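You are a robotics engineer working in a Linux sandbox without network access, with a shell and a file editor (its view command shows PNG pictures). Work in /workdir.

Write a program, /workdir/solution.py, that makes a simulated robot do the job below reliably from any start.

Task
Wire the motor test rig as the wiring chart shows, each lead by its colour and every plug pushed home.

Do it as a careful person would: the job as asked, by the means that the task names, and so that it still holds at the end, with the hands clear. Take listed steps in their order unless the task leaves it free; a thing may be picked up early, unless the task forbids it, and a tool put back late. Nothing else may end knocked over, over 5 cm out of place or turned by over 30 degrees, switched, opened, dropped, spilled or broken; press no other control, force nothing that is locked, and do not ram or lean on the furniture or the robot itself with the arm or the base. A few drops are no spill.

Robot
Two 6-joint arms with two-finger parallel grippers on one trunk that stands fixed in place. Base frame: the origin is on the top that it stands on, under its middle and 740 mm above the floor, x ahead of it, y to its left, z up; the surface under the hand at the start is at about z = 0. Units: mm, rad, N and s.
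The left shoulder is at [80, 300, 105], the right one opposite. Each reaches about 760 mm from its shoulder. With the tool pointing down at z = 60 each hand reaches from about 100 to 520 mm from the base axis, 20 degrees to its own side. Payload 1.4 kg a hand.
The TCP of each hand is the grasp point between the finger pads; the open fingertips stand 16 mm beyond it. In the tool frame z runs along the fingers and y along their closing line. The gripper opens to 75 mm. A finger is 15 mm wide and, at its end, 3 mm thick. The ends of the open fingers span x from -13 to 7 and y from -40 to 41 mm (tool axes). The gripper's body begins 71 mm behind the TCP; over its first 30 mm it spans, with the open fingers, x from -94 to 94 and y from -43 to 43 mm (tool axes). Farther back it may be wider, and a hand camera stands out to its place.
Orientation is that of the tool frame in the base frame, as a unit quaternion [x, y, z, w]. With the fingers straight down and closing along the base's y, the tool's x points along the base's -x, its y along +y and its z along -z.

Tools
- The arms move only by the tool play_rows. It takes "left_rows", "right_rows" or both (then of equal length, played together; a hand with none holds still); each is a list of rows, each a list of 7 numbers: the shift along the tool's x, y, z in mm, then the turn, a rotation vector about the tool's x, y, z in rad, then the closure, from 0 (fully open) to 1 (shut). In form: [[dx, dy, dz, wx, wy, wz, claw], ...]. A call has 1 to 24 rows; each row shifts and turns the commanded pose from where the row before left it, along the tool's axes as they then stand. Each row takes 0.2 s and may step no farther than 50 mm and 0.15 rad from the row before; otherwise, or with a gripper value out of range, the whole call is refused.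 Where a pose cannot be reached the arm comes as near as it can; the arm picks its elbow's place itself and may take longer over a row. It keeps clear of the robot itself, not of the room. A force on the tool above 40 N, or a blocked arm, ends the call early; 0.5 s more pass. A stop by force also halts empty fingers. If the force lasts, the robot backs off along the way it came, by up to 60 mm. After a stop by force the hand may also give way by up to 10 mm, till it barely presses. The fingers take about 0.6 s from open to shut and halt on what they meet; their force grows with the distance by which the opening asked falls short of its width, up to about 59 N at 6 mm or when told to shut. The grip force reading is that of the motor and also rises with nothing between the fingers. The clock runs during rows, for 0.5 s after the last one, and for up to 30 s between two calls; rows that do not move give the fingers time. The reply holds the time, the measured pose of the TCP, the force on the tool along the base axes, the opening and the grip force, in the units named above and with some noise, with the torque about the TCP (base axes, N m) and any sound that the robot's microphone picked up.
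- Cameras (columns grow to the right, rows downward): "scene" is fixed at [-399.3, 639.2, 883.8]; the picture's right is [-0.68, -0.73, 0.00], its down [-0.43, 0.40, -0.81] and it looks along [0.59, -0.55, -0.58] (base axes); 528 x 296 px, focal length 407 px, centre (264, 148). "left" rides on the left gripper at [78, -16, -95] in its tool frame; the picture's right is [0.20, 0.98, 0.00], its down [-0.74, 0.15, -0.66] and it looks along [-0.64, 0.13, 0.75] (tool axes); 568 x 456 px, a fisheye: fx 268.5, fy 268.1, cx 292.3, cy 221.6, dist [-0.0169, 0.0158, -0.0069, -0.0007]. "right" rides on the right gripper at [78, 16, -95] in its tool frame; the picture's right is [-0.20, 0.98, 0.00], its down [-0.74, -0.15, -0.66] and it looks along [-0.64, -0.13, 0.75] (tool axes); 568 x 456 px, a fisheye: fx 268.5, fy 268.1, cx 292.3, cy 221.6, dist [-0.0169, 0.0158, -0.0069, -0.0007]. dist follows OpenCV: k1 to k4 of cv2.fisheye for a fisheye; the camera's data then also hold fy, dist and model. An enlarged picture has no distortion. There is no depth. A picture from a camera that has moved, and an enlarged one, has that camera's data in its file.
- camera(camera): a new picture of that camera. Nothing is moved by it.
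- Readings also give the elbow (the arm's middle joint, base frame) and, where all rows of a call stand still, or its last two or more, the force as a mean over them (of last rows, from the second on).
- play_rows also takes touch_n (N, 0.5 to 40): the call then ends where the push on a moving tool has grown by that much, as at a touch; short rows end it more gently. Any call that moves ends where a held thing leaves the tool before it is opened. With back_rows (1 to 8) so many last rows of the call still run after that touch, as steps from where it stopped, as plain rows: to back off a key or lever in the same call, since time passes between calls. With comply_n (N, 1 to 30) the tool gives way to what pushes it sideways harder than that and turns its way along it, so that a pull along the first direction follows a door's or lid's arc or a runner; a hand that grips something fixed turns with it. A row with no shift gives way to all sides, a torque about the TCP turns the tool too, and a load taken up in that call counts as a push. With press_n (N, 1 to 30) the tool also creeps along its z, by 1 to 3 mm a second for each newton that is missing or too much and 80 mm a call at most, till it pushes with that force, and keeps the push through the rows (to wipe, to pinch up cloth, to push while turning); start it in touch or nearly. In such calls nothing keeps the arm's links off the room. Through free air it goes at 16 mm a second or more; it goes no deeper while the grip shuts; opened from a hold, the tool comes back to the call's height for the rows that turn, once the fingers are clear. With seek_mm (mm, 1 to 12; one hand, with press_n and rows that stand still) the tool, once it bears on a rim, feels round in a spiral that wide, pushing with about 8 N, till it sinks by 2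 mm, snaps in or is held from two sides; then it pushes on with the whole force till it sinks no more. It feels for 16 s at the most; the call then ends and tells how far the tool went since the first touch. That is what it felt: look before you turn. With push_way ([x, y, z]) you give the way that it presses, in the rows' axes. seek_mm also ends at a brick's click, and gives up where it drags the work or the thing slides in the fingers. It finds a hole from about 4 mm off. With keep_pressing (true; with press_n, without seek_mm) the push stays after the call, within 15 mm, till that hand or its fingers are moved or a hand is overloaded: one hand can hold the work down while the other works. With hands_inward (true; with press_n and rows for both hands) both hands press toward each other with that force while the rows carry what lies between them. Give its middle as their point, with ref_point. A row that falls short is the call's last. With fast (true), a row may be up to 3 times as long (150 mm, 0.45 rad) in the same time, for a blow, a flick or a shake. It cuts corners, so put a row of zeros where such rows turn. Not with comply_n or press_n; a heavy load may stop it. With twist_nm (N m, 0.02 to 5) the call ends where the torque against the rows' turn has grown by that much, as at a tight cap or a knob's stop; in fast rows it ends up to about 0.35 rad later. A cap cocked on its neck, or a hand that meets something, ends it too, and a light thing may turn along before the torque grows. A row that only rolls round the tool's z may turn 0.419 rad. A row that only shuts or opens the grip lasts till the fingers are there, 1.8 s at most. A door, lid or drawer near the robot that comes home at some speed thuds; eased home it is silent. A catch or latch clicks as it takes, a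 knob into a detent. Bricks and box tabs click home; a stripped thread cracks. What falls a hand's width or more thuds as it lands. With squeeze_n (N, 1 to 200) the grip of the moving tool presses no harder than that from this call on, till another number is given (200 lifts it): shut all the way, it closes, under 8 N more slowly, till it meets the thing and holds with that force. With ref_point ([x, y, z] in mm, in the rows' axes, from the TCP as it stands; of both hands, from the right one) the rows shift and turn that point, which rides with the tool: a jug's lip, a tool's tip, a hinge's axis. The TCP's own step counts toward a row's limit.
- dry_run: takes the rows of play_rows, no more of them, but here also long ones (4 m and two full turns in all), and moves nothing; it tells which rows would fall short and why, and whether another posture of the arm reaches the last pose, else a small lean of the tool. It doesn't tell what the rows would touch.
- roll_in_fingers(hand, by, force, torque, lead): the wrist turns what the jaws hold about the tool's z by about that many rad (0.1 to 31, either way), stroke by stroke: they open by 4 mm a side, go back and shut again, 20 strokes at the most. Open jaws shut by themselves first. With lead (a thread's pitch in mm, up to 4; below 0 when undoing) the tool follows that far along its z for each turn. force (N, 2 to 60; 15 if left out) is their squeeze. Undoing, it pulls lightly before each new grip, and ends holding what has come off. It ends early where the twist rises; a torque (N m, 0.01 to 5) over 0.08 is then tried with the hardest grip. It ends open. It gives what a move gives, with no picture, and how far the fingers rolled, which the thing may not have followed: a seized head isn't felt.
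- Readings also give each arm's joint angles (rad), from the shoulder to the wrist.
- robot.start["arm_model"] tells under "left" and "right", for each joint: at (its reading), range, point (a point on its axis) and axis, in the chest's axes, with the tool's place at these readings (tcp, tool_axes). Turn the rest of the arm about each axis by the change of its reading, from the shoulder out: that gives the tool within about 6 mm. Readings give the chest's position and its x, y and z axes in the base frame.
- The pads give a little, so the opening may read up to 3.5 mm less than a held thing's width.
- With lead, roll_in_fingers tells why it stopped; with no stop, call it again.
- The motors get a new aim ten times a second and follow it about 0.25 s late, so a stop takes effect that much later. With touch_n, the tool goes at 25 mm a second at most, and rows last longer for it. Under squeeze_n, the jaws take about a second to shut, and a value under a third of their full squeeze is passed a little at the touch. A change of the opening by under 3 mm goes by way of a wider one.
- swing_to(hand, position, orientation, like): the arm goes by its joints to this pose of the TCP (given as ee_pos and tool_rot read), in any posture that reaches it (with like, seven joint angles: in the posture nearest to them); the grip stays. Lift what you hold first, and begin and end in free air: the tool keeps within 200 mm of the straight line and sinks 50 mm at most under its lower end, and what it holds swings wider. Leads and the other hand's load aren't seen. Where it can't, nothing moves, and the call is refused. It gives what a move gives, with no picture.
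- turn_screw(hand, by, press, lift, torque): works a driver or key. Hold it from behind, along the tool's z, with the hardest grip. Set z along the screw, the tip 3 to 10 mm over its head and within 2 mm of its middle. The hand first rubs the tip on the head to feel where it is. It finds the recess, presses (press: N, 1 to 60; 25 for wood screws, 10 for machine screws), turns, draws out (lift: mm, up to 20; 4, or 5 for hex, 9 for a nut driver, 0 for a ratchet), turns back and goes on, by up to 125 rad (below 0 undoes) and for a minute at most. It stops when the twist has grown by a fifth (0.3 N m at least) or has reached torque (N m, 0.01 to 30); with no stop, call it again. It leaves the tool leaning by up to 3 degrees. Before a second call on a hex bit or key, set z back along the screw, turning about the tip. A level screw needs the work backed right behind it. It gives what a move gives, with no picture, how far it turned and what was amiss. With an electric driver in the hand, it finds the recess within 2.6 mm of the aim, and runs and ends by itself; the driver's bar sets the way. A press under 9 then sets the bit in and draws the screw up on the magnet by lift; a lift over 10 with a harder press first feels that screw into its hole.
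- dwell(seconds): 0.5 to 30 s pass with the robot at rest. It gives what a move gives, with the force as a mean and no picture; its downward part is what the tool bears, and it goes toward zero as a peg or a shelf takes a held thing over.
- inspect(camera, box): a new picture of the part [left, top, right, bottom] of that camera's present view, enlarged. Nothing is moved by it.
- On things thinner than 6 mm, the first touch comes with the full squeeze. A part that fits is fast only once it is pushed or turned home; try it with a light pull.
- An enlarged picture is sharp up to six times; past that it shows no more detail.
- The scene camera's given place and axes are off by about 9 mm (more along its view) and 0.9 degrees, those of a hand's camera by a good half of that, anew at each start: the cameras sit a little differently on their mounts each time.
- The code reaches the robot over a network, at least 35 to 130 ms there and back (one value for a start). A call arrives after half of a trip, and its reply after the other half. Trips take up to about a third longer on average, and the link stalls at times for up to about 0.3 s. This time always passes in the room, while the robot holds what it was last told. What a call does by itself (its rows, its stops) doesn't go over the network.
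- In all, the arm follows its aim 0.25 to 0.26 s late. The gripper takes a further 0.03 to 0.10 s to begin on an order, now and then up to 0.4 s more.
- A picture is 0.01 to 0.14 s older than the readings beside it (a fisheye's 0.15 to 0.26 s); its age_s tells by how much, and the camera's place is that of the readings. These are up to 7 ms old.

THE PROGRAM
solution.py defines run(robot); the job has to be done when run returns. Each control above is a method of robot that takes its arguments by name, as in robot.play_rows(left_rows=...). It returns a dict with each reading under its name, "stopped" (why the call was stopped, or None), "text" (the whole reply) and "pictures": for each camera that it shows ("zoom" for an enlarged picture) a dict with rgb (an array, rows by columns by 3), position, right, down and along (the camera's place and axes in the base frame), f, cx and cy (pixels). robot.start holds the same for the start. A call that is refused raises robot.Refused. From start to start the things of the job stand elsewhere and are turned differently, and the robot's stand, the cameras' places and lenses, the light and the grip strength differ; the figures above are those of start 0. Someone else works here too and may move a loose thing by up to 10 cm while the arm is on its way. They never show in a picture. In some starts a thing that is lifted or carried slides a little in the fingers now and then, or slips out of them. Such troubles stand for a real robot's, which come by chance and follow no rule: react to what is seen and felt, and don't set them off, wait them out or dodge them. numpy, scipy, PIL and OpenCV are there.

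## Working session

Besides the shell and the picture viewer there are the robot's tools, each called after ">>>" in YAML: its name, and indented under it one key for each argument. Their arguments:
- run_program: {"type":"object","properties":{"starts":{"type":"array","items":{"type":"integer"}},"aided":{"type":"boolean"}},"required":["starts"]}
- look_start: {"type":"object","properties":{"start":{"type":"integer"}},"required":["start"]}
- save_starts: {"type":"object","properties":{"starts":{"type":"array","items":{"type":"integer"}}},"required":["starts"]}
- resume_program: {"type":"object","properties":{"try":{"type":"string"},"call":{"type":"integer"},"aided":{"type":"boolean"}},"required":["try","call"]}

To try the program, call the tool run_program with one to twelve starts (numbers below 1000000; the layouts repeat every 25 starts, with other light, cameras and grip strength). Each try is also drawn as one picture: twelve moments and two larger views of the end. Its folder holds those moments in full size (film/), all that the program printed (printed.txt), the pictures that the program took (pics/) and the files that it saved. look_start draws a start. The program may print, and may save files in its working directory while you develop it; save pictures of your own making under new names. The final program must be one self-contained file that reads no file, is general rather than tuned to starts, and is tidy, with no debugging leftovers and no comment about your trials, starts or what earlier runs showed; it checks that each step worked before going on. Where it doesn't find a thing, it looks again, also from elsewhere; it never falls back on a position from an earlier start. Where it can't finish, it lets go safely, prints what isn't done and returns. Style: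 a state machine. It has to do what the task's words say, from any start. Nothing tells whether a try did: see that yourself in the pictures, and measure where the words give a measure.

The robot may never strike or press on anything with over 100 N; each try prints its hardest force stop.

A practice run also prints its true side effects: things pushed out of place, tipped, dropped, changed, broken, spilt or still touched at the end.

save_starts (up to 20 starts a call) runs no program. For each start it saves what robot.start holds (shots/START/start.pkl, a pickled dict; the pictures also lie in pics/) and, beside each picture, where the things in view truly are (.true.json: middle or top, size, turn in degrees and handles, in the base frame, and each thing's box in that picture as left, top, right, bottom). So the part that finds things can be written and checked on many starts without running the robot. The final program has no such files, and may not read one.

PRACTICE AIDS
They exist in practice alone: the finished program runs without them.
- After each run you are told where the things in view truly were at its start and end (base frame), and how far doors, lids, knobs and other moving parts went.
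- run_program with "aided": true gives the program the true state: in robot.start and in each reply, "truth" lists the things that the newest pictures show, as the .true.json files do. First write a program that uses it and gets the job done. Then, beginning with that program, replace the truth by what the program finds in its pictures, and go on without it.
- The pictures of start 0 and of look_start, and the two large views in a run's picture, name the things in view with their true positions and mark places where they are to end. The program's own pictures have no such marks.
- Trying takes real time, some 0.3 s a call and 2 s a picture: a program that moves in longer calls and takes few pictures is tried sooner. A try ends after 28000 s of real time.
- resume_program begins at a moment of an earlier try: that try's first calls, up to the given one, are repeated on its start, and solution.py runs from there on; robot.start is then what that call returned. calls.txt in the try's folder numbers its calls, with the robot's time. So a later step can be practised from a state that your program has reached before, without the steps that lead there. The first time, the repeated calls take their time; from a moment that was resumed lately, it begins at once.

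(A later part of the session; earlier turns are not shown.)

View /workdir/tmp/a.png

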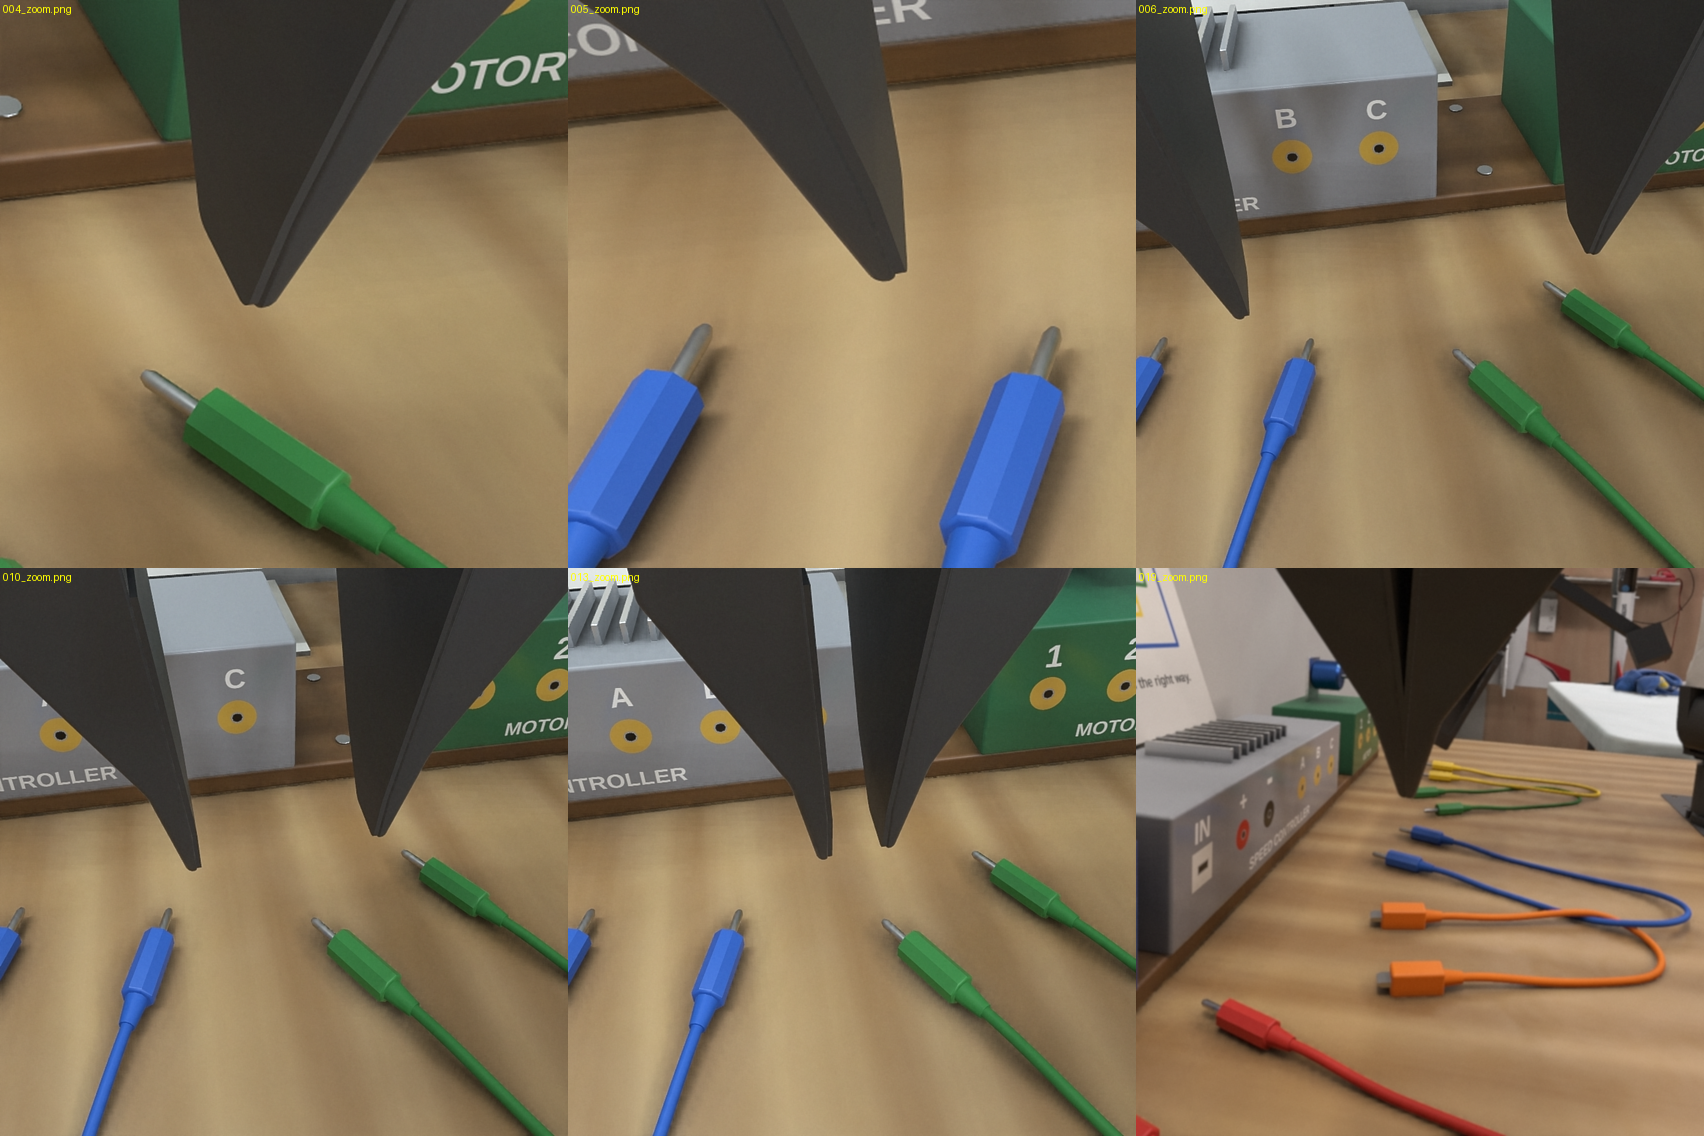

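View /workdir/tmp/b.png

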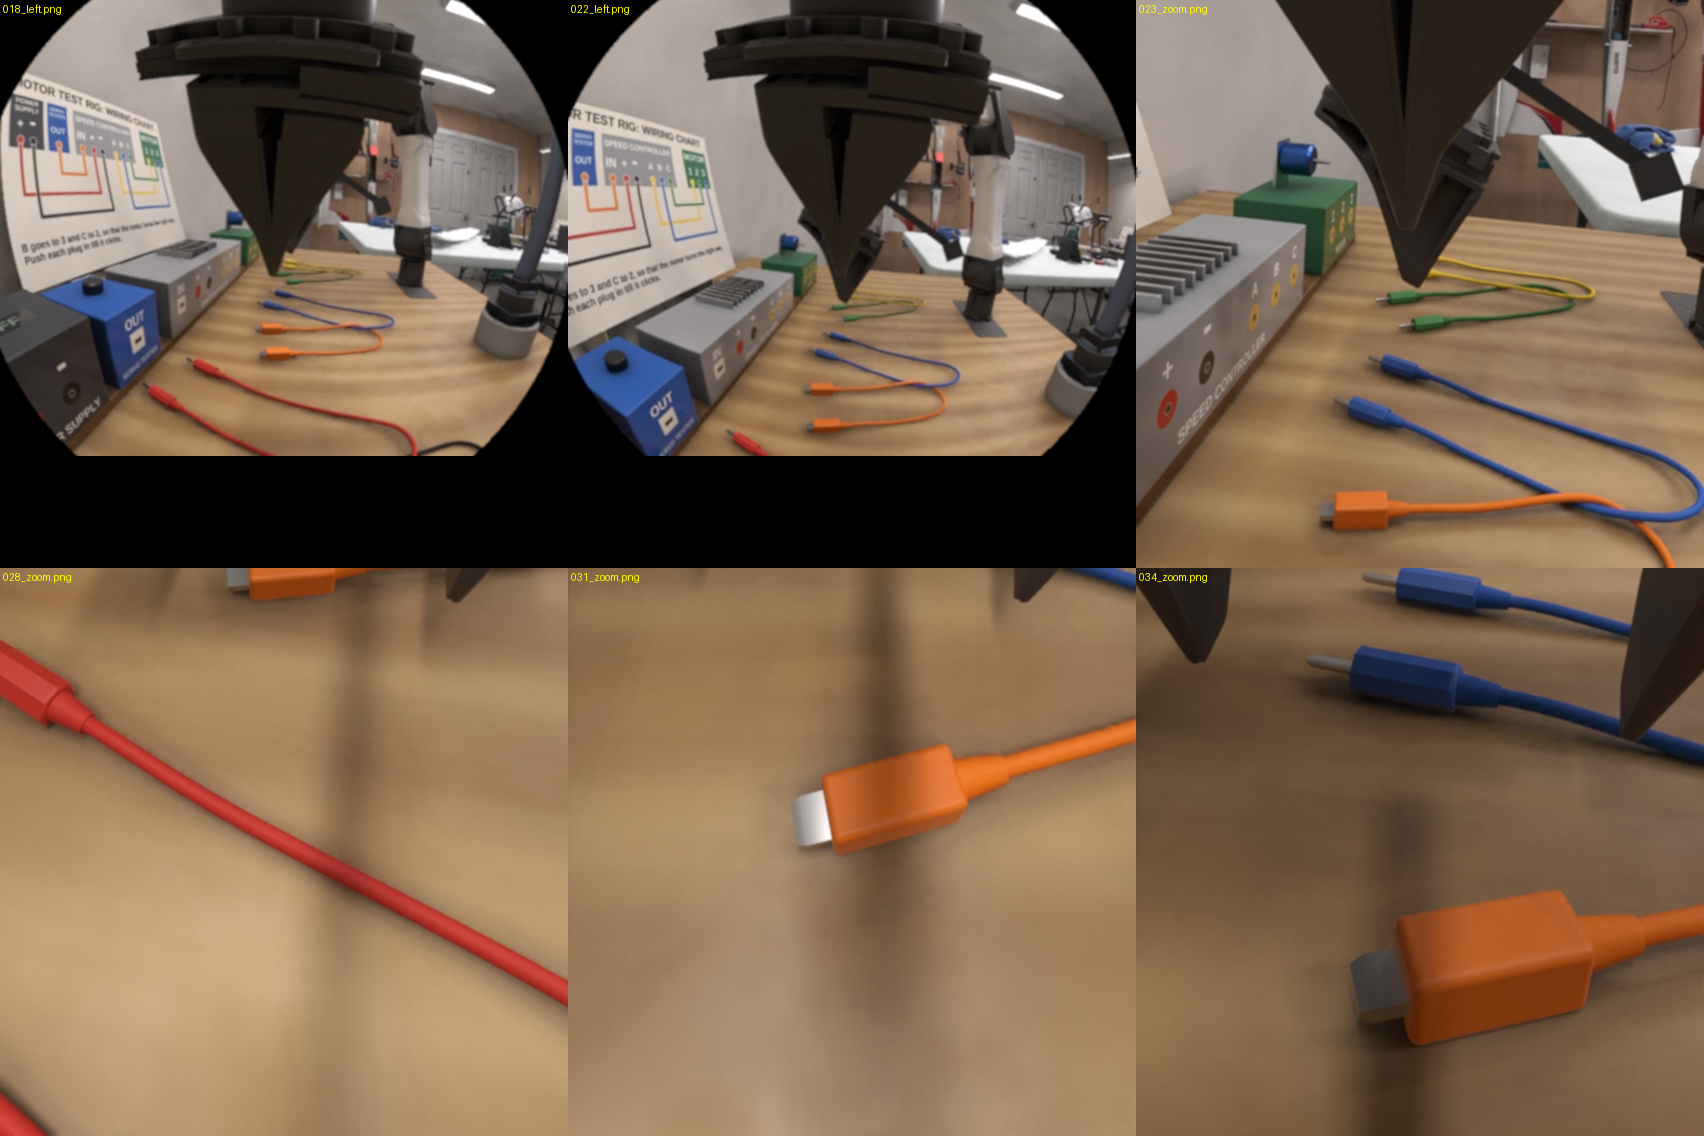

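```bash
cd /workdir; ls; ls dev tmp runs; wc -l dev/*.py; cat dev/base.py dev/kin.py dev/cam.py
```

```text
dev
pics
runs
shots
solution.py
start0
tmp
dev:
ba.py
base.py
cam.py
e1.py
e2.py
e3.py
kin.py
mont.py
rigfit.py

runs:
002_start1
004_start0
005_start0
005_start12
006_start12
006_start3
006_start9
007_start0

tmp:
a.png
b.png
ba3.txt
ba9.txt
ba_005_start0.pkl
ba_006_start3.pkl
ba_006_start9.pkl
chk.py
mask_left.png
mask_right.png
mos.py
mosaic.png
mosaic_005_start0.png
mosaic_006_start3.png
mosaic_006_start9.png
pnp.pkl
reach.py
s0.png
scenes0.png
scenes1.png
scenes2.png
t1.py
t2.py
t3.py
t4.py
v.py
   89 dev/ba.py
   45 dev/base.py
   32 dev/cam.py
   30 dev/e1.py
   20 dev/e2.py
   28 dev/e3.py
   35 dev/kin.py
   16 dev/mont.py
  125 dev/rigfit.py
  420 total
import numpy as np, pickle, time
from scipy.spatial.transform import Rotation as Rot

R_DOWN = np.array([[-1.,0,0],[0,1,0],[0,0,-1]])
def ori(yaw=0., pitch=0., roll=0.):
    """yaw about z (deg), pitch: fingers forward (deg)"""
    return Rot.from_euler('z',yaw,degrees=True).as_matrix() @ Rot.from_euler('x',roll,degrees=True).as_matrix() @ Rot.from_euler('y',-pitch,degrees=True).as_matrix() @ R_DOWN
def ypr(R):
    z,x,y = Rot.from_matrix(R@R_DOWN.T).as_euler('ZXY',degrees=True)
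    return np.round([z,-y,x],2)

class Rig:
    def __init__(s, robot):
        s.r=robot; s.last=robot.start; s.log=[]
        s.cmd={h:[np.array(robot.start[h+'_ee_pos'],float), Rot.from_quat(robot.start[h+'_tool_rot']).as_matrix()] for h in ('left','right')}
        s.claw={h:float(np.clip(1-robot.start[h+'_gripper_width']/75,0,1)) for h in ('left','right')}
    def pose(s,h):
        return np.array(s.last[h+'_ee_pos'],float), Rot.from_quat(s.last[h+'_tool_rot']).as_matrix()
    def rows(s,h,p,R,claw,step=40,astep=0.12,n=None):
        p0,R0=s.cmd[h]
        rv=Rot.from_matrix(R0.T@R).as_rotvec()
        if n is None: n=max(1,int(np.ceil(max(np.linalg.norm(p-p0)/step,np.linalg.norm(rv)/astep))))
        rows=[];Rc=R0
        for i in range(n):
            rows.append([float(v) for v in (*(Rc.T@(p-p0)/n),*(rv/n),claw)])
            Rc=Rc@Rot.from_rotvec(rv/n).as_matrix()
        return rows
    def go(s,h,p=None,R=None,claw=None,step=40,hold=0,n=None,**kw):
        p=s.cmd[h][0] if p is None else np.array(p,float)
        R=s.cmd[h][1] if R is None else R
        claw=s.claw[h] if claw is None else claw
        rows=s.rows(h,p,R,claw,step,n=n)+[[0,0,0,0,0,0,claw]]*hold
        for i in range(0,len(rows),24):
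            t0=time.time()
            s.last=s.r.play_rows(**{h+'_rows':rows[i:i+24]},**kw)
        s.cmd[h]=[p,R]; s.claw[h]=claw
        pm,Rm=s.pose(h)
        print(f"t={s.last['t']} {h} cmd {np.round(p,1)} {ypr(R)} got {pm} {ypr(Rm)} F {s.last[h+'_contact_force']} w {s.last[h+'_gripper_width']} g {s.last[h+'_gripper_force']} stop {s.last['stopped']} pics {list(s.last.get('pictures',{}))} real {time.time()-t0:.1f}")
        return s.last
    def snap(s,h,tag=''):
        r=s.r.camera(camera=h); s.log.append((tag,'cam',h,r,s.last if 'truth' in s.last else {k:v for k,v in s.last.items() if k!='pictures'})); return r
    def zoom(s,h,box,tag=''):
        r=s.r.inspect(camera=h,box=box); s.log.append((tag,'zoom',h,r,{k:v for k,v in s.last.items() if k!='pictures'})); return r
    def save(s):
        pickle.dump(s.log,open('log.pkl','wb'))
import numpy as np
from scipy.spatial.transform import Rotation as Rot
def rodr(v):
    v=np.asarray(v,float); a=np.linalg.norm(v)
    if a<1e-12: return np.eye(3)
    k=v/a; K=np.array([[0,-k[2],k[1]],[k[2],0,-k[0]],[-k[1],k[0],0]])
    return np.eye(3)+np.sin(a)*K+(1-np.cos(a))*K@K
class Chain:
    def __init__(s,m,chest=(0,0,105)):
        idx=[i for i,r in enumerate(m['range']) if r[1]>r[0]]
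        s.idx=idx
        s.at=np.array(m['at'])[idx]; s.lim=np.array(m['range'])[idx]
        s.pt=np.array(m['point'])[idx]+chest; s.ax=np.array(m['axis'])[idx]; s.ax/=np.linalg.norm(s.ax,axis=1)[:,None]
        s.tcp=np.array(m['tcp'])+chest; s.R=Rot.from_matrix(np.array(m['tool_axes']).T).as_matrix()
    def fk(s,q,jac=False):
        R=np.eye(3);t=np.zeros(3);A=[];P=[]
        for i in range(len(q)):
            A.append(R@s.ax[i]);P.append(R@s.pt[i]+t)
            Ri=rodr(s.ax[i]*(q[i]-s.at[i])); t=t+R@(s.pt[i]-Ri@s.pt[i]); R=R@Ri
        p=R@s.tcp+t; R=R@s.R
        if not jac: return p,R
        A=np.array(A);P=np.array(P)
        return p,R,np.vstack([np.cross(A,p-P).T,A.T])
    def ik(s,p,R,q=None):
        q=s.at.copy() if q is None else np.array(q,float)
        W=np.array([1,1,1,200,200,200.])
        for it in range(80):
            pc,Rc,J=s.fk(q,True)
            e=np.r_[p-pc,Rot.from_matrix(R@Rc.T).as_rotvec()]*W
            if np.linalg.norm(e)<0.05: break
            J=J*W[:,None]
            dq=np.linalg.solve(J.T@J+25*np.eye(len(q)),J.T@e)
            dq*=min(1,0.3/np.abs(dq).max())
            q=np.clip(q+dq,s.lim[:,0],s.lim[:,1])
        return q,np.linalg.norm(e)
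import numpy as np, cv2, pickle
from kin import *
class View:
    def __init__(s,p):
        s.rgb=p['rgb']; s.f=np.array([p['f'],p.get('fy',p['f'])]); s.c=np.array([p['cx'],p['cy']])
        s.dist=np.array(p['dist']) if 'dist' in p else None
        s.R=Rot.from_matrix(np.array([p['right'],p['down'],p['along']]).T).as_matrix(); s.p=np.array(p['position'],float)
    def pix(s,X):
        X=np.asarray(X,float)
        if s.dist is None: return X[...,:2]/np.maximum(X[...,2:],1e-3)*s.f+s.c-s.off
        r=np.maximum(np.hypot(X[...,0],X[...,1]),1e-9); th=np.arctan2(r,X[...,2]); t2=th*th; k=s.dist
        d=th*(1+t2*(k[0]+t2*(k[1]+t2*(k[2]+t2*k[3]))))
        return X[...,:2]*(d/r)[...,None]*s.f+s.c-s.off
    off=0.5
    def ray(s,u):
        m=(np.asarray(u,float)+s.off-s.c)/s.f
        if s.dist is None:
            v=np.concatenate([m,np.ones(m.shape[:-1]+(1,))],-1); return v/np.linalg.norm(v,axis=-1,keepdims=True)
        d=np.maximum(np.linalg.norm(m,axis=-1),1e-9); th=d.copy(); k=s.dist
        for _ in range(6):
            t2=th*th; th=d/(1+t2*(k[0]+t2*(k[1]+t2*(k[2]+t2*k[3]))))
        return np.concatenate([m*(np.sin(th)/d)[...,None],np.cos(th)[...,None]],-1)
    def proj(s,X,R=None,p=None):
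        R=s.R if R is None else R; p=s.p if p is None else p
        return s.pix((np.asarray(X)-p)@R)
def load(run,tag='rig'):
    log=pickle.load(open(f'runs/{run}/log.pkl','rb')); out=[]
    for t,k,h,r,l in log:
        if t!=tag: continue
        if k=='cam': out.append(dict(hand=h,wide=View(r['pictures'][h]),read=l,truth=r.get('truth')))
        else: out[-1]['zoom']=View(r['pictures']['zoom'])
    return out
```

```bash
cd /workdir; cat dev/rigfit.py; cat tmp/t2.py; cat dev/e3.py; cat dev/mont.py
```

```text
import numpy as np, cv2
from cam import *
JACK_Z=43.0
JACKS={'supply +':(0,'red','black'),'supply -':(40,'black','black'),'tester OUT':(127.5,'slot','blue'),'controller IN':(218,'slot','grey'),
 'controller +':(266,'red','grey'),'controller -':(306,'black','grey'),'controller A':(372,'gold','grey'),'controller B':(412,'gold','grey'),'controller C':(452,'gold','grey'),
 'motor 1':(570,'gold','green'),'motor 2':(610,'gold','green'),'motor 3':(650,'gold','green')}
BOXES=[(-34,76,89.5,'black'),(90.5,165,79.5,'blue'),(190,480,79.5,'grey'),(540,680,79.5,'green')]
PAINT={k:np.array(v,float) for k,v in dict(red=(150,42,28),black=(48,45,45),gold=(180,145,70),slot=(190,185,178),blue=(45,68,135),grey=(128,126,130),green=(40,90,55),hole=(40,36,30),board=(85,58,38),wood=(140,108,72)).items()}
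def jack_point(n): return np.array([0,-JACKS[n][0],JACK_Z])
def rig_edges():
    E=[]
    def add(y,z,ny,nz,a,b,depth,sig=0.1,x=0): E.append((x,y,z,0,ny,nz,0,-nz,ny,*PAINT[a],*PAINT[b],depth,sig))
    def rect(y,z,hy,hz,a,b,depth,n):
        for t in (np.arange(n)+.5)/n*1.5-.75:
            for sg in (-1,1):
                add(y+t*hy,z+sg*hz,0,sg,a,b,depth)
        for t in (np.arange(max(1,round(n*hz/hy)))+.5)/max(1,round(n*hz/hy))*1.5-.75:
            for sg in (-1,1):
                add(y+sg*hy,z+t*hz,sg,0,a,b,depth)
    for s,kind,back in JACKS.values():
        if kind=='slot':
            rect(-s,JACK_Z,10.1,10.1,'slot',back,2.5,7); rect(-s,JACK_Z,4.85,1.9,'hole','slot',1.8,4)
            continue
        for a in np.arange(28)*np.pi/14:
            c,sn=np.cos(a),np.sin(a)
            if kind!=back: add(-s+9.05*c,JACK_Z+9.05*sn,c,sn,kind,back,2.5)
        if kind=='black':
            rect(-s+.35,JACK_Z+23.2,3.85,1.85,'slot',back,1.8,4)
    for a,b,top,paint in BOXES:
        for s in np.arange(a+5,b-4,7.):
            add(-s,10.2,0,-1,paint,'board',2.5,0.5)
    for s in np.arange(-40,690,9.): add(-s,0,0,-1,'board','wood',4,0.9,x=-2.5)
    return np.array(E)
RIG_EDGES=rig_edges()
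def sample(img,u):
    u=u.astype(np.float32); return cv2.remap(img,u[...,0],u[...,1],cv2.INTER_LINEAR,borderMode=cv2.BORDER_CONSTANT,borderValue=0)
def find_edges(view,X,N,T,cin,cout,depth,reach,free):
    """X,N,T in camera axes"""
    u=view.pix(X); t=view.pix(X+.2*T)-u; n=np.c_[-t[:,1],t[:,0]]/np.maximum(np.linalg.norm(t,axis=1),1e-9)[:,None]
    k=((view.pix(X+.2*N)-u)*n).sum(1)/.2; n*=np.sign(k)[:,None]; k=np.abs(k)
    side=np.clip(depth*k*.6,1.3,4.0)
    L=np.clip(reach*k,1.5,40)
    steps=np.linspace(-1,1,int(np.clip(4*np.percentile(L,80),9,61))|1); off=L[:,None]*steps
    at=lambda o:u[:,None]+o[...,None]*n[:,None]
    a=sample(view.img,at(off-side[:,None])); b=sample(view.img,at(off+side[:,None]))
    want=np.log(cin+10)-np.log(cout+10); got=np.log(a+10)-np.log(b+10); wn=np.linalg.norm(want,axis=1)[:,None]; gn=np.linalg.norm(got,axis=2)+1e-6
    ok=((got*want[:,None]).sum(2)/wn/gn>.8)&(gn>.3*wn)&(gn<2.2*wn)
    ok&=(sample(free,at(off-side[:,None]))>250)&(sample(free,at(off+side[:,None]))>250)
    d=(cin-cout)/np.linalg.norm(cin-cout,axis=1)[:,None]
    g=((sample(view.img,at(off-.8))-sample(view.img,at(off+.8)))*d[:,None]).sum(2)
    peak=np.zeros_like(ok); peak[:,1:-1]=(g[:,1:-1]>=g[:,:-2])&(g[:,1:-1]>g[:,2:])
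    sc=np.where(peak&ok,g*(1-.5*steps**2),0); i=np.clip(sc.argmax(1),1,len(steps)-2); r=np.arange(len(u))
    good=(sc.max(1)>2)&(X[:,2]>20)&(k*depth>.9)
    den=g[r,i-1]-2*g[r,i]+g[r,i+1]; sub=np.clip(.5*(g[r,i-1]-g[r,i+1])/np.minimum(den,-1e-6),-.5,.5)
    o=off[r,i]+sub*L*(steps[1]-steps[0])
    return good,u+o[:,None]*n,n,k
def prep(view):
    view.img=cv2.GaussianBlur(view.rgb.astype(np.float32),(0,0),.7)
    h,w=view.rgb.shape[:2]; m=np.zeros((h,w),np.uint8); m[2:-2,2:-2]=255
    if view.dist is not None:
        yy,xx=np.mgrid[:h,:w]; m[np.hypot(xx-view.c[0],yy-view.c[1])>268]=0
    view.free=m
def nudge(R,p,d): return rodr(d[3:])@R,p+d[:3]
def fit_rig(views,R0,p0,cov,reaches=(6,3,1.5,1.0),E=RIG_EDGES,dbg=None):
    """camera pose in the rig frame"""
    d=np.zeros(6); Pi=np.linalg.inv(cov)
    for reach in reaches:
        R,p=nudge(R0,p0,d); M=[]
        for v in views:
            X=(E[:,:3]-p)@R; u=v.pix(X); vis=(X[:,2]>20)&(sample(v.free,u[None])[0]>250)
            if vis.sum()<3: continue
            e=E[vis]; good,uo,n,k=find_edges(v,X[vis],e[:,3:6]@R,e[:,6:9]@R,e[:,9:12],e[:,12:15],e[:,15],reach,v.free)
            if good.any(): M.append((v,e[good],uo[good],n[good],k[good]))
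        if not M: return R,p,np.zeros((6,6)),0,M
        sig=np.concatenate([np.hypot(.3,e[:,16]*k) for v,e,uo,n,k in M]); kk=np.concatenate([m[4] for m in M])
        def res(d):
            R,p=nudge(R0,p0,d); return np.concatenate([((v.pix((e[:,:3]-p)@R)-uo)*n).sum(1) for v,e,uo,n,k in M])
        r=res(d); J=np.array([(res(d+s)-r)/s.sum() for s in np.diag([.05]*3+[2e-4]*3)]).T; step=np.zeros(6)
        for c in np.geomspace(reach,reach/6,8):
            rr=r+J@step; w=1/(1+rr**2/((1.5*sig)**2+(c*kk*.5)**2))**2/sig**2/4
            H=J.T@(w[:,None]*J); step=np.linalg.solve(H+Pi,-J.T@(w*r)-Pi@d)
        d=d+step
    rr=res(d); R,p=nudge(R0,p0,d)
    if dbg is not None: dbg.update(M=M,rr=rr,sig=sig,kk=kk)
    return R,p,H,int((np.abs(rr)<2*sig).sum()),d
def landmarks(view,R,p,x0):
    ys=np.arange(p[1]+480,p[1]-480,-1.); zs=np.arange(150,-50,-1.)
    G=np.stack(np.broadcast_arrays(x0,ys[None],zs[:,None]),-1); u=view.proj(G,R,p); im=np.log(sample(view.img,u)+20)
    out={}
    for kind,back in {(k,b) for s,k,b in JACKS.values() if k!=b}:
        S=0
        for sc in (.85,1,1.18):
            yy,xx=np.mgrid[-15:16,-15:16]/sc; T=np.tile(PAINT[back],(31,31,1))
            T[(np.maximum(abs(xx),abs(yy))<10) if kind=='slot' else np.hypot(xx,yy)<9]=PAINT[kind]
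            T[((abs(xx)<4.8)&(abs(yy)<1.9)) if kind=='slot' else np.hypot(xx,yy)<2.2]=PAINT['grey' if kind=='black' else 'hole']
            T=np.log(cv2.GaussianBlur(T.astype(np.float32),(0,0),1.1)+20)
            S=np.maximum(S,cv2.matchTemplate(im,T,cv2.TM_CCOEFF_NORMED))
        pk=np.argwhere((S>.6)&(S==cv2.dilate(S,np.ones((15,15))))); pk=pk[np.argsort(-S[pk[:,0],pk[:,1]])][:6]
        v=G[pk[:,0]+15,pk[:,1]+15]-p; out[kind,back]=(v/np.linalg.norm(v,axis=1)[:,None]@R,S[pk[:,0],pk[:,1]])
    return out
def coarse(view,R,p):
    """camera pose in the rig frame, from the pose as read in the base frame"""
    L=landmarks(view,R,p,450.)
    C=[(np.array([0,-s,JACK_Z]),r,q,n) for n,(s,k,b) in enumerate(JACKS.values()) if k!=b for r,q in zip(*L[k,b])]
    if len(C)<4: return None
    P,rays,q,ids=(np.array(x) for x in zip(*C)); best=(0,None)
    W=np.diag(1/np.array([40,400,8,.07,.07,.07])**2)
    for i in range(len(C)):
        for j in range(len(C)):
            if not 30<P[i,1]-P[j,1]<270: continue
            a,b=R@rays[i],R@rays[j]; ha,hb=np.hypot(a[0],a[2]),np.hypot(b[0],b[2]); den=a[1]/ha-b[1]/hb
            if den<=0: continue
            dist=(P[i,1]-P[j,1])/den; A=a/ha*dist; B=b/hb*dist
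            if abs(p[0]+A[0]-450)>70 or abs(p[2]+A[2]-JACK_Z)>50 or abs(A[2]-B[2])>.15*(P[i,1]-P[j,1])+2: continue
            p0=np.array([-A[0],P[i,1]-A[1],p[2]]); d=np.zeros(6); sel=np.array([i,j])
            def res(d):
                Rc,pc=nudge(R,p0,d); v=(P-pc)@Rc; return v/np.linalg.norm(v,axis=1)[:,None]-rays
            for tol in (.04,.025,.015,.01):
                r=res(d); J=np.array([(res(d+s)-r)[sel].ravel()/s.sum() for s in np.diag([.05]*3+[2e-4]*3)]).T/.004
                d=d-np.linalg.solve(J.T@J+W,J.T@r[sel].ravel()/.004+W@d)
                e=np.linalg.norm(res(d),axis=1); sel=np.array([m[e[m].argmin()] for m in (np.flatnonzero((ids==n)&(e<tol)) for n in set(ids)) if len(m)],int)
                if len(sel)<2: break
            sc=q[sel].sum()-.05*d@W@d
            if len(sel)>=4 and sc>best[0]: best=(sc,nudge(R,p0,d),len(sel))
    return best if best[1] else None
import sys,time; sys.path.insert(0,'dev')
from rigfit import *
from scipy.optimize import least_squares
np.set_printoptions(suppress=True,linewidth=200)
out=pickle.load(open('tmp/pnp.pkl','rb'))
for run in out:
    D=load(run); st=pickle.load(open(f"shots/{run.split('start')[1]}/start.pkl",'rb')); CH={h:Chain(st['arm_model'][h]) for h in ('left','right')}
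    M=[m for m in out[run] if m[4]>330]
    def pred(x,i,model):
        d=D[i]; h=d['hand']; C=CH[h]; q=np.array(d['read'][h+'_joint angles'])[C.idx]; a=x[3:][:20] if h=='left' else x[23:]
        p,R,J=C.fk(q,True); dq=a[:6].copy()
        g=J[2]/400
        if 's' in model: dq[1:4]+=a[12:15]*g[1:4]
        if 'b' in model and i>0 and D[i-1]['hand']==h: dq+=np.sign(q-np.array(D[i-1]['read'][h+'_joint angles'])[C.idx])*np.r_[a[15:20],0]
        p2,R2=C.fk(q+dq); w=d['wide']; pc=R.T@(w.p-p); Rc=R.T@w.R
        if 'm' in model: pc=pc+a[6:9]*50; Rc=rodr(a[9:12]/5)@Rc
        Rr=rodr([0,0,x[2]]); return Rr.T@R2@Rc,Rr.T@(p2+R2@pc-[x[0],x[1],0])
    for model in ('','m','ms','msb'):
        def f(x,raw=False):
            r=[]
            for i,R,p,H,n in M:
                Rp,pp=pred(x,i,model); e=np.r_[pp-p,Rot.from_matrix(Rp@R.T).as_rotvec()]
                W=np.linalg.inv(np.linalg.inv(H)+np.diag(np.array([.5,.5,.5,.002,.002,.002])**2)); r.append(e*[1,1,1,57.3,57.3,57.3] if raw else np.linalg.cholesky(W).T@e)
            return np.array(r) if raw else np.r_[np.ravel(r),x[3:]/.06]
        x=np.zeros(43); x[:2]=D[M[3][0]]['wide'].p[:2]-M[3][2][:2]
        s=least_squares(f,x,x_scale=np.r_[50,50,np.ones(41)*.1],max_nfev=8); e=f(s.x,True)
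        print(run,model,round(s.cost,1),'rms',e.std(0).round(2),'rig',s.x[:2].round(1),np.degrees(s.x[2]).round(2))
        if model in('ms','msb'):
            for a in (s.x[3:23],s.x[23:]): print('     dq',np.degrees(a[:6]).round(2),'mount',(a[6:9]*50).round(1),np.degrees(a[9:12]/5).round(2),'sag',np.degrees(a[12:15]).round(2),'bl',np.degrees(a[15:]).round(2))
def run(robot):
    g=Rig(robot)
    g.go('left',[300,380,130],ori(0,25),hold=2)
    for claw in (0,0.5,0.85):
        g.go('right',[300,-200,120],ori(0,15),claw=claw,hold=5)
        g.snap('right','tip')
        if claw==0:
            g.zoom('right',[165,150,255,240],'tip'); g.zoom('right',[315,120,405,210],'tip')
        g.zoom('right',[180,80,390,290],'tip')
    g.go('right',[330,-100,110],ori(0,25),claw=1-11/75,hold=2)
    g.go('left',[300,250,150],ori(0,25),claw=1,hold=2)
    g.go('left',[320,180,150],ori(-90,40),hold=2)
    g.snap('left','side')
    g.zoom('left',[180,60,400,280],'side')
    g.go('left',[320,120,200],ori(-90,40),hold=2)
    g.snap('left','side')
    g.zoom('left',[180,60,400,280],'side')
    g.go('right',[300,-400,130],ori(0,25),claw=0,hold=2)
    g.go('left',[330,70,70],ori(-90,0),claw=0,hold=2)
    g.snap('left','plug')
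    g.zoom('left',[200,0,380,180],'plug')
    g.go('left',[360,-60,50],ori(-100,0),claw=0,hold=2)
    g.snap('left','plug')
    g.zoom('left',[200,0,380,180],'plug')
    g.go('left',[360,-50,45],ori(-100,25),claw=0,hold=2)
    g.snap('left','plug')
    g.zoom('left',[200,50,380,230],'plug')
    g.save()
import sys
from PIL import Image, ImageDraw
def mont(files,out,cols=3,rot=True,scale=1.0):
    ims=[Image.open(f).convert('RGB') for f in files]
    ims=[i.rotate(180) if rot and 'scene' not in f else i for i,f in zip(ims,files)]
    if scale!=1: ims=[i.resize((int(i.width*scale),int(i.height*scale)),Image.LANCZOS) for i in ims]
    w=max(i.width for i in ims);h=max(i.height for i in ims)
    W=Image.new('RGB',(w*min(cols,len(ims)),h*((len(ims)+cols-1)//cols)))
    for k,(i,f) in enumerate(zip(ims,files)):
        ImageDraw.Draw(i).text((3,3),f.split('/')[-1],fill=(255,255,0))
        W.paste(i,((k%cols)*w,(k//cols)*h))
    W.save(out)
if __name__=='__main__':
    import argparse
    p=argparse.ArgumentParser();p.add_argument('out');p.add_argument('files',nargs='+');p.add_argument('-c',type=int,default=3);p.add_argument('-s',type=float,default=1);p.add_argument('-n',action='store_true')
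    a=p.parse_args();mont(a.files,a.out,a.c,not a.n,a.s)
```

```bash
cd /workdir; ls runs/007_start0/pics | head -60; ls runs/007_start0; cat runs/007_start0/printed.txt | head -30
```

```text
000_left.json
000_left.png
000_right.json
000_right.png
000_scene.json
000_scene.png
003_right.json
003_right.png
004_zoom.json
004_zoom.png
005_zoom.json
005_zoom.png
006_zoom.json
006_zoom.png
009_right.json
009_right.png
010_zoom.json
010_zoom.png
012_right.json
012_right.png
013_zoom.json
013_zoom.png
018_left.json
018_left.png
019_zoom.json
019_zoom.png
022_left.json
022_left.png
023_zoom.json
023_zoom.png
027_left.json
027_left.png
028_zoom.json
028_zoom.png
030_left.json
030_left.png
031_zoom.json
031_zoom.png
033_left.json
033_left.png
034_zoom.json
034_zoom.png
calls.txt
film
film.png
log.pkl
pics
printed.txt
solution.py
t=1.8 left cmd [300. 380. 130.] [-0. 25.  0.] got [301.7 379.3 127.6] [ 0.34 24.82 -0.07] F [1.5, 1.4, 1.0] w 75.0 g 0.0 stop None pics [] real 1.6
t=4.3 right cmd [ 300. -200.  120.] [-0. 15.  0.] got [ 301.1 -199.5  120.1] [ 0.48 14.71  0.17] F [2.6, 0.5, 0.8] w 75.0 g 0.1 stop None pics [] real 2.2
t=7.0 right cmd [ 300. -200.  120.] [-0. 15.  0.] got [ 300.6 -199.4  119.9] [ 0.2  14.93 -0.26] F [2.5, -0.6, 0.8] w 38.1 g 0.1 stop None pics [] real 1.6
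t=9.3 right cmd [ 300. -200.  120.] [-0. 15.  0.] got [ 301.4 -199.6  119.8] [ 1.100e-01  1.495e+01 -1.000e-02] F [-1.8, -0.8, -1.0] w 11.1 g 0.1 stop None pics [] real 1.7
t=11.3 right cmd [ 330. -100.  110.] [-0. 25.  0.] got [ 330.6 -100.2  111.9] [ 0.5  24.96  0.12] F [-2.1, -2.4, -1.4] w 11.1 g 0.1 stop None pics [] real 1.2
t=13.1 left cmd [300. 250. 150.] [-0. 25.  0.] got [299.5 248.2 150.8] [-0.05 24.96 -0.22] F [1.8, -0.1, 0.9] w 0.0 g 45.4 stop None pics [] real 1.5
t=17.0 left cmd [320. 180. 150.] [-90.  40.   0.] got [320.9 180.9 149.9] [-8.977e+01  4.002e+01 -8.000e-02] F [-0.3, -0.9, 0.9] w 0.0 g 44.9 stop None pics [] real 3.7
t=18.7 left cmd [320. 120. 200.] [-90.  40.   0.] got [319.  118.8 198.9] [-9.010e+01  4.031e+01 -5.000e-02] F [-1.5, -0.8, -1.9] w 0.0 g 44.9 stop None pics [] real 1.1
t=21.7 right cmd [ 300. -400.  130.] [-0. 25.  0.] got [ 299.8 -402.   132.6] [-0.27 25.07 -0.17] F [-1.5, 1.0, -0.6] w 74.6 g 0.1 stop None pics [] real 1.9
t=23.9 left cmd [330.  70.  70.] [-90.  -0.   0.] got [332.4  68.2  70.2] [-9.016e+01  8.000e-02  8.000e-02] F [-1.2, 1.0, 0.4] w 75.0 g 0.1 stop None pics [] real 1.7
t=26.1 left cmd [360. -60.  50.] [-100.   -0.    0.] got [359.  -58.6  49.7] [-99.82   0.38   0.28] F [1.9, -3.0, 2.3] w 75.0 g 0.0 stop None pics [] real 1.6
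t=28.2 left cmd [360. -50.  45.] [-100.   25.    0.] got [360.6 -49.7  44.7] [-9.964e+01  2.492e+01 -3.000e-02] F [-0.7, 0.6, -1.2] w 75.0 g 0.1 stop None pics [] real 1.4
```

View /workdir/start0/pics/000_scene.png

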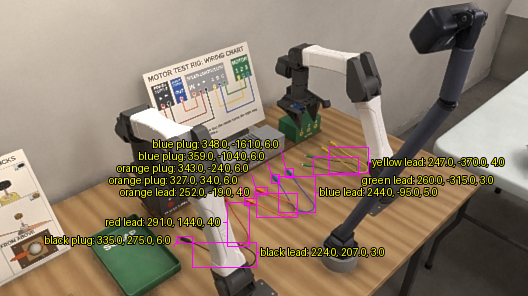

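```bash
cd /workdir; P=runs/007_start0/pics; python3 dev/mont.py tmp/a.png $P/028_zoom.png $P/031_zoom.png $P/034_zoom.png $P/023_zoom.png $P/013_zoom.png $P/033_left.png -c 3 -s 0.9
```

```text
(no output)
```

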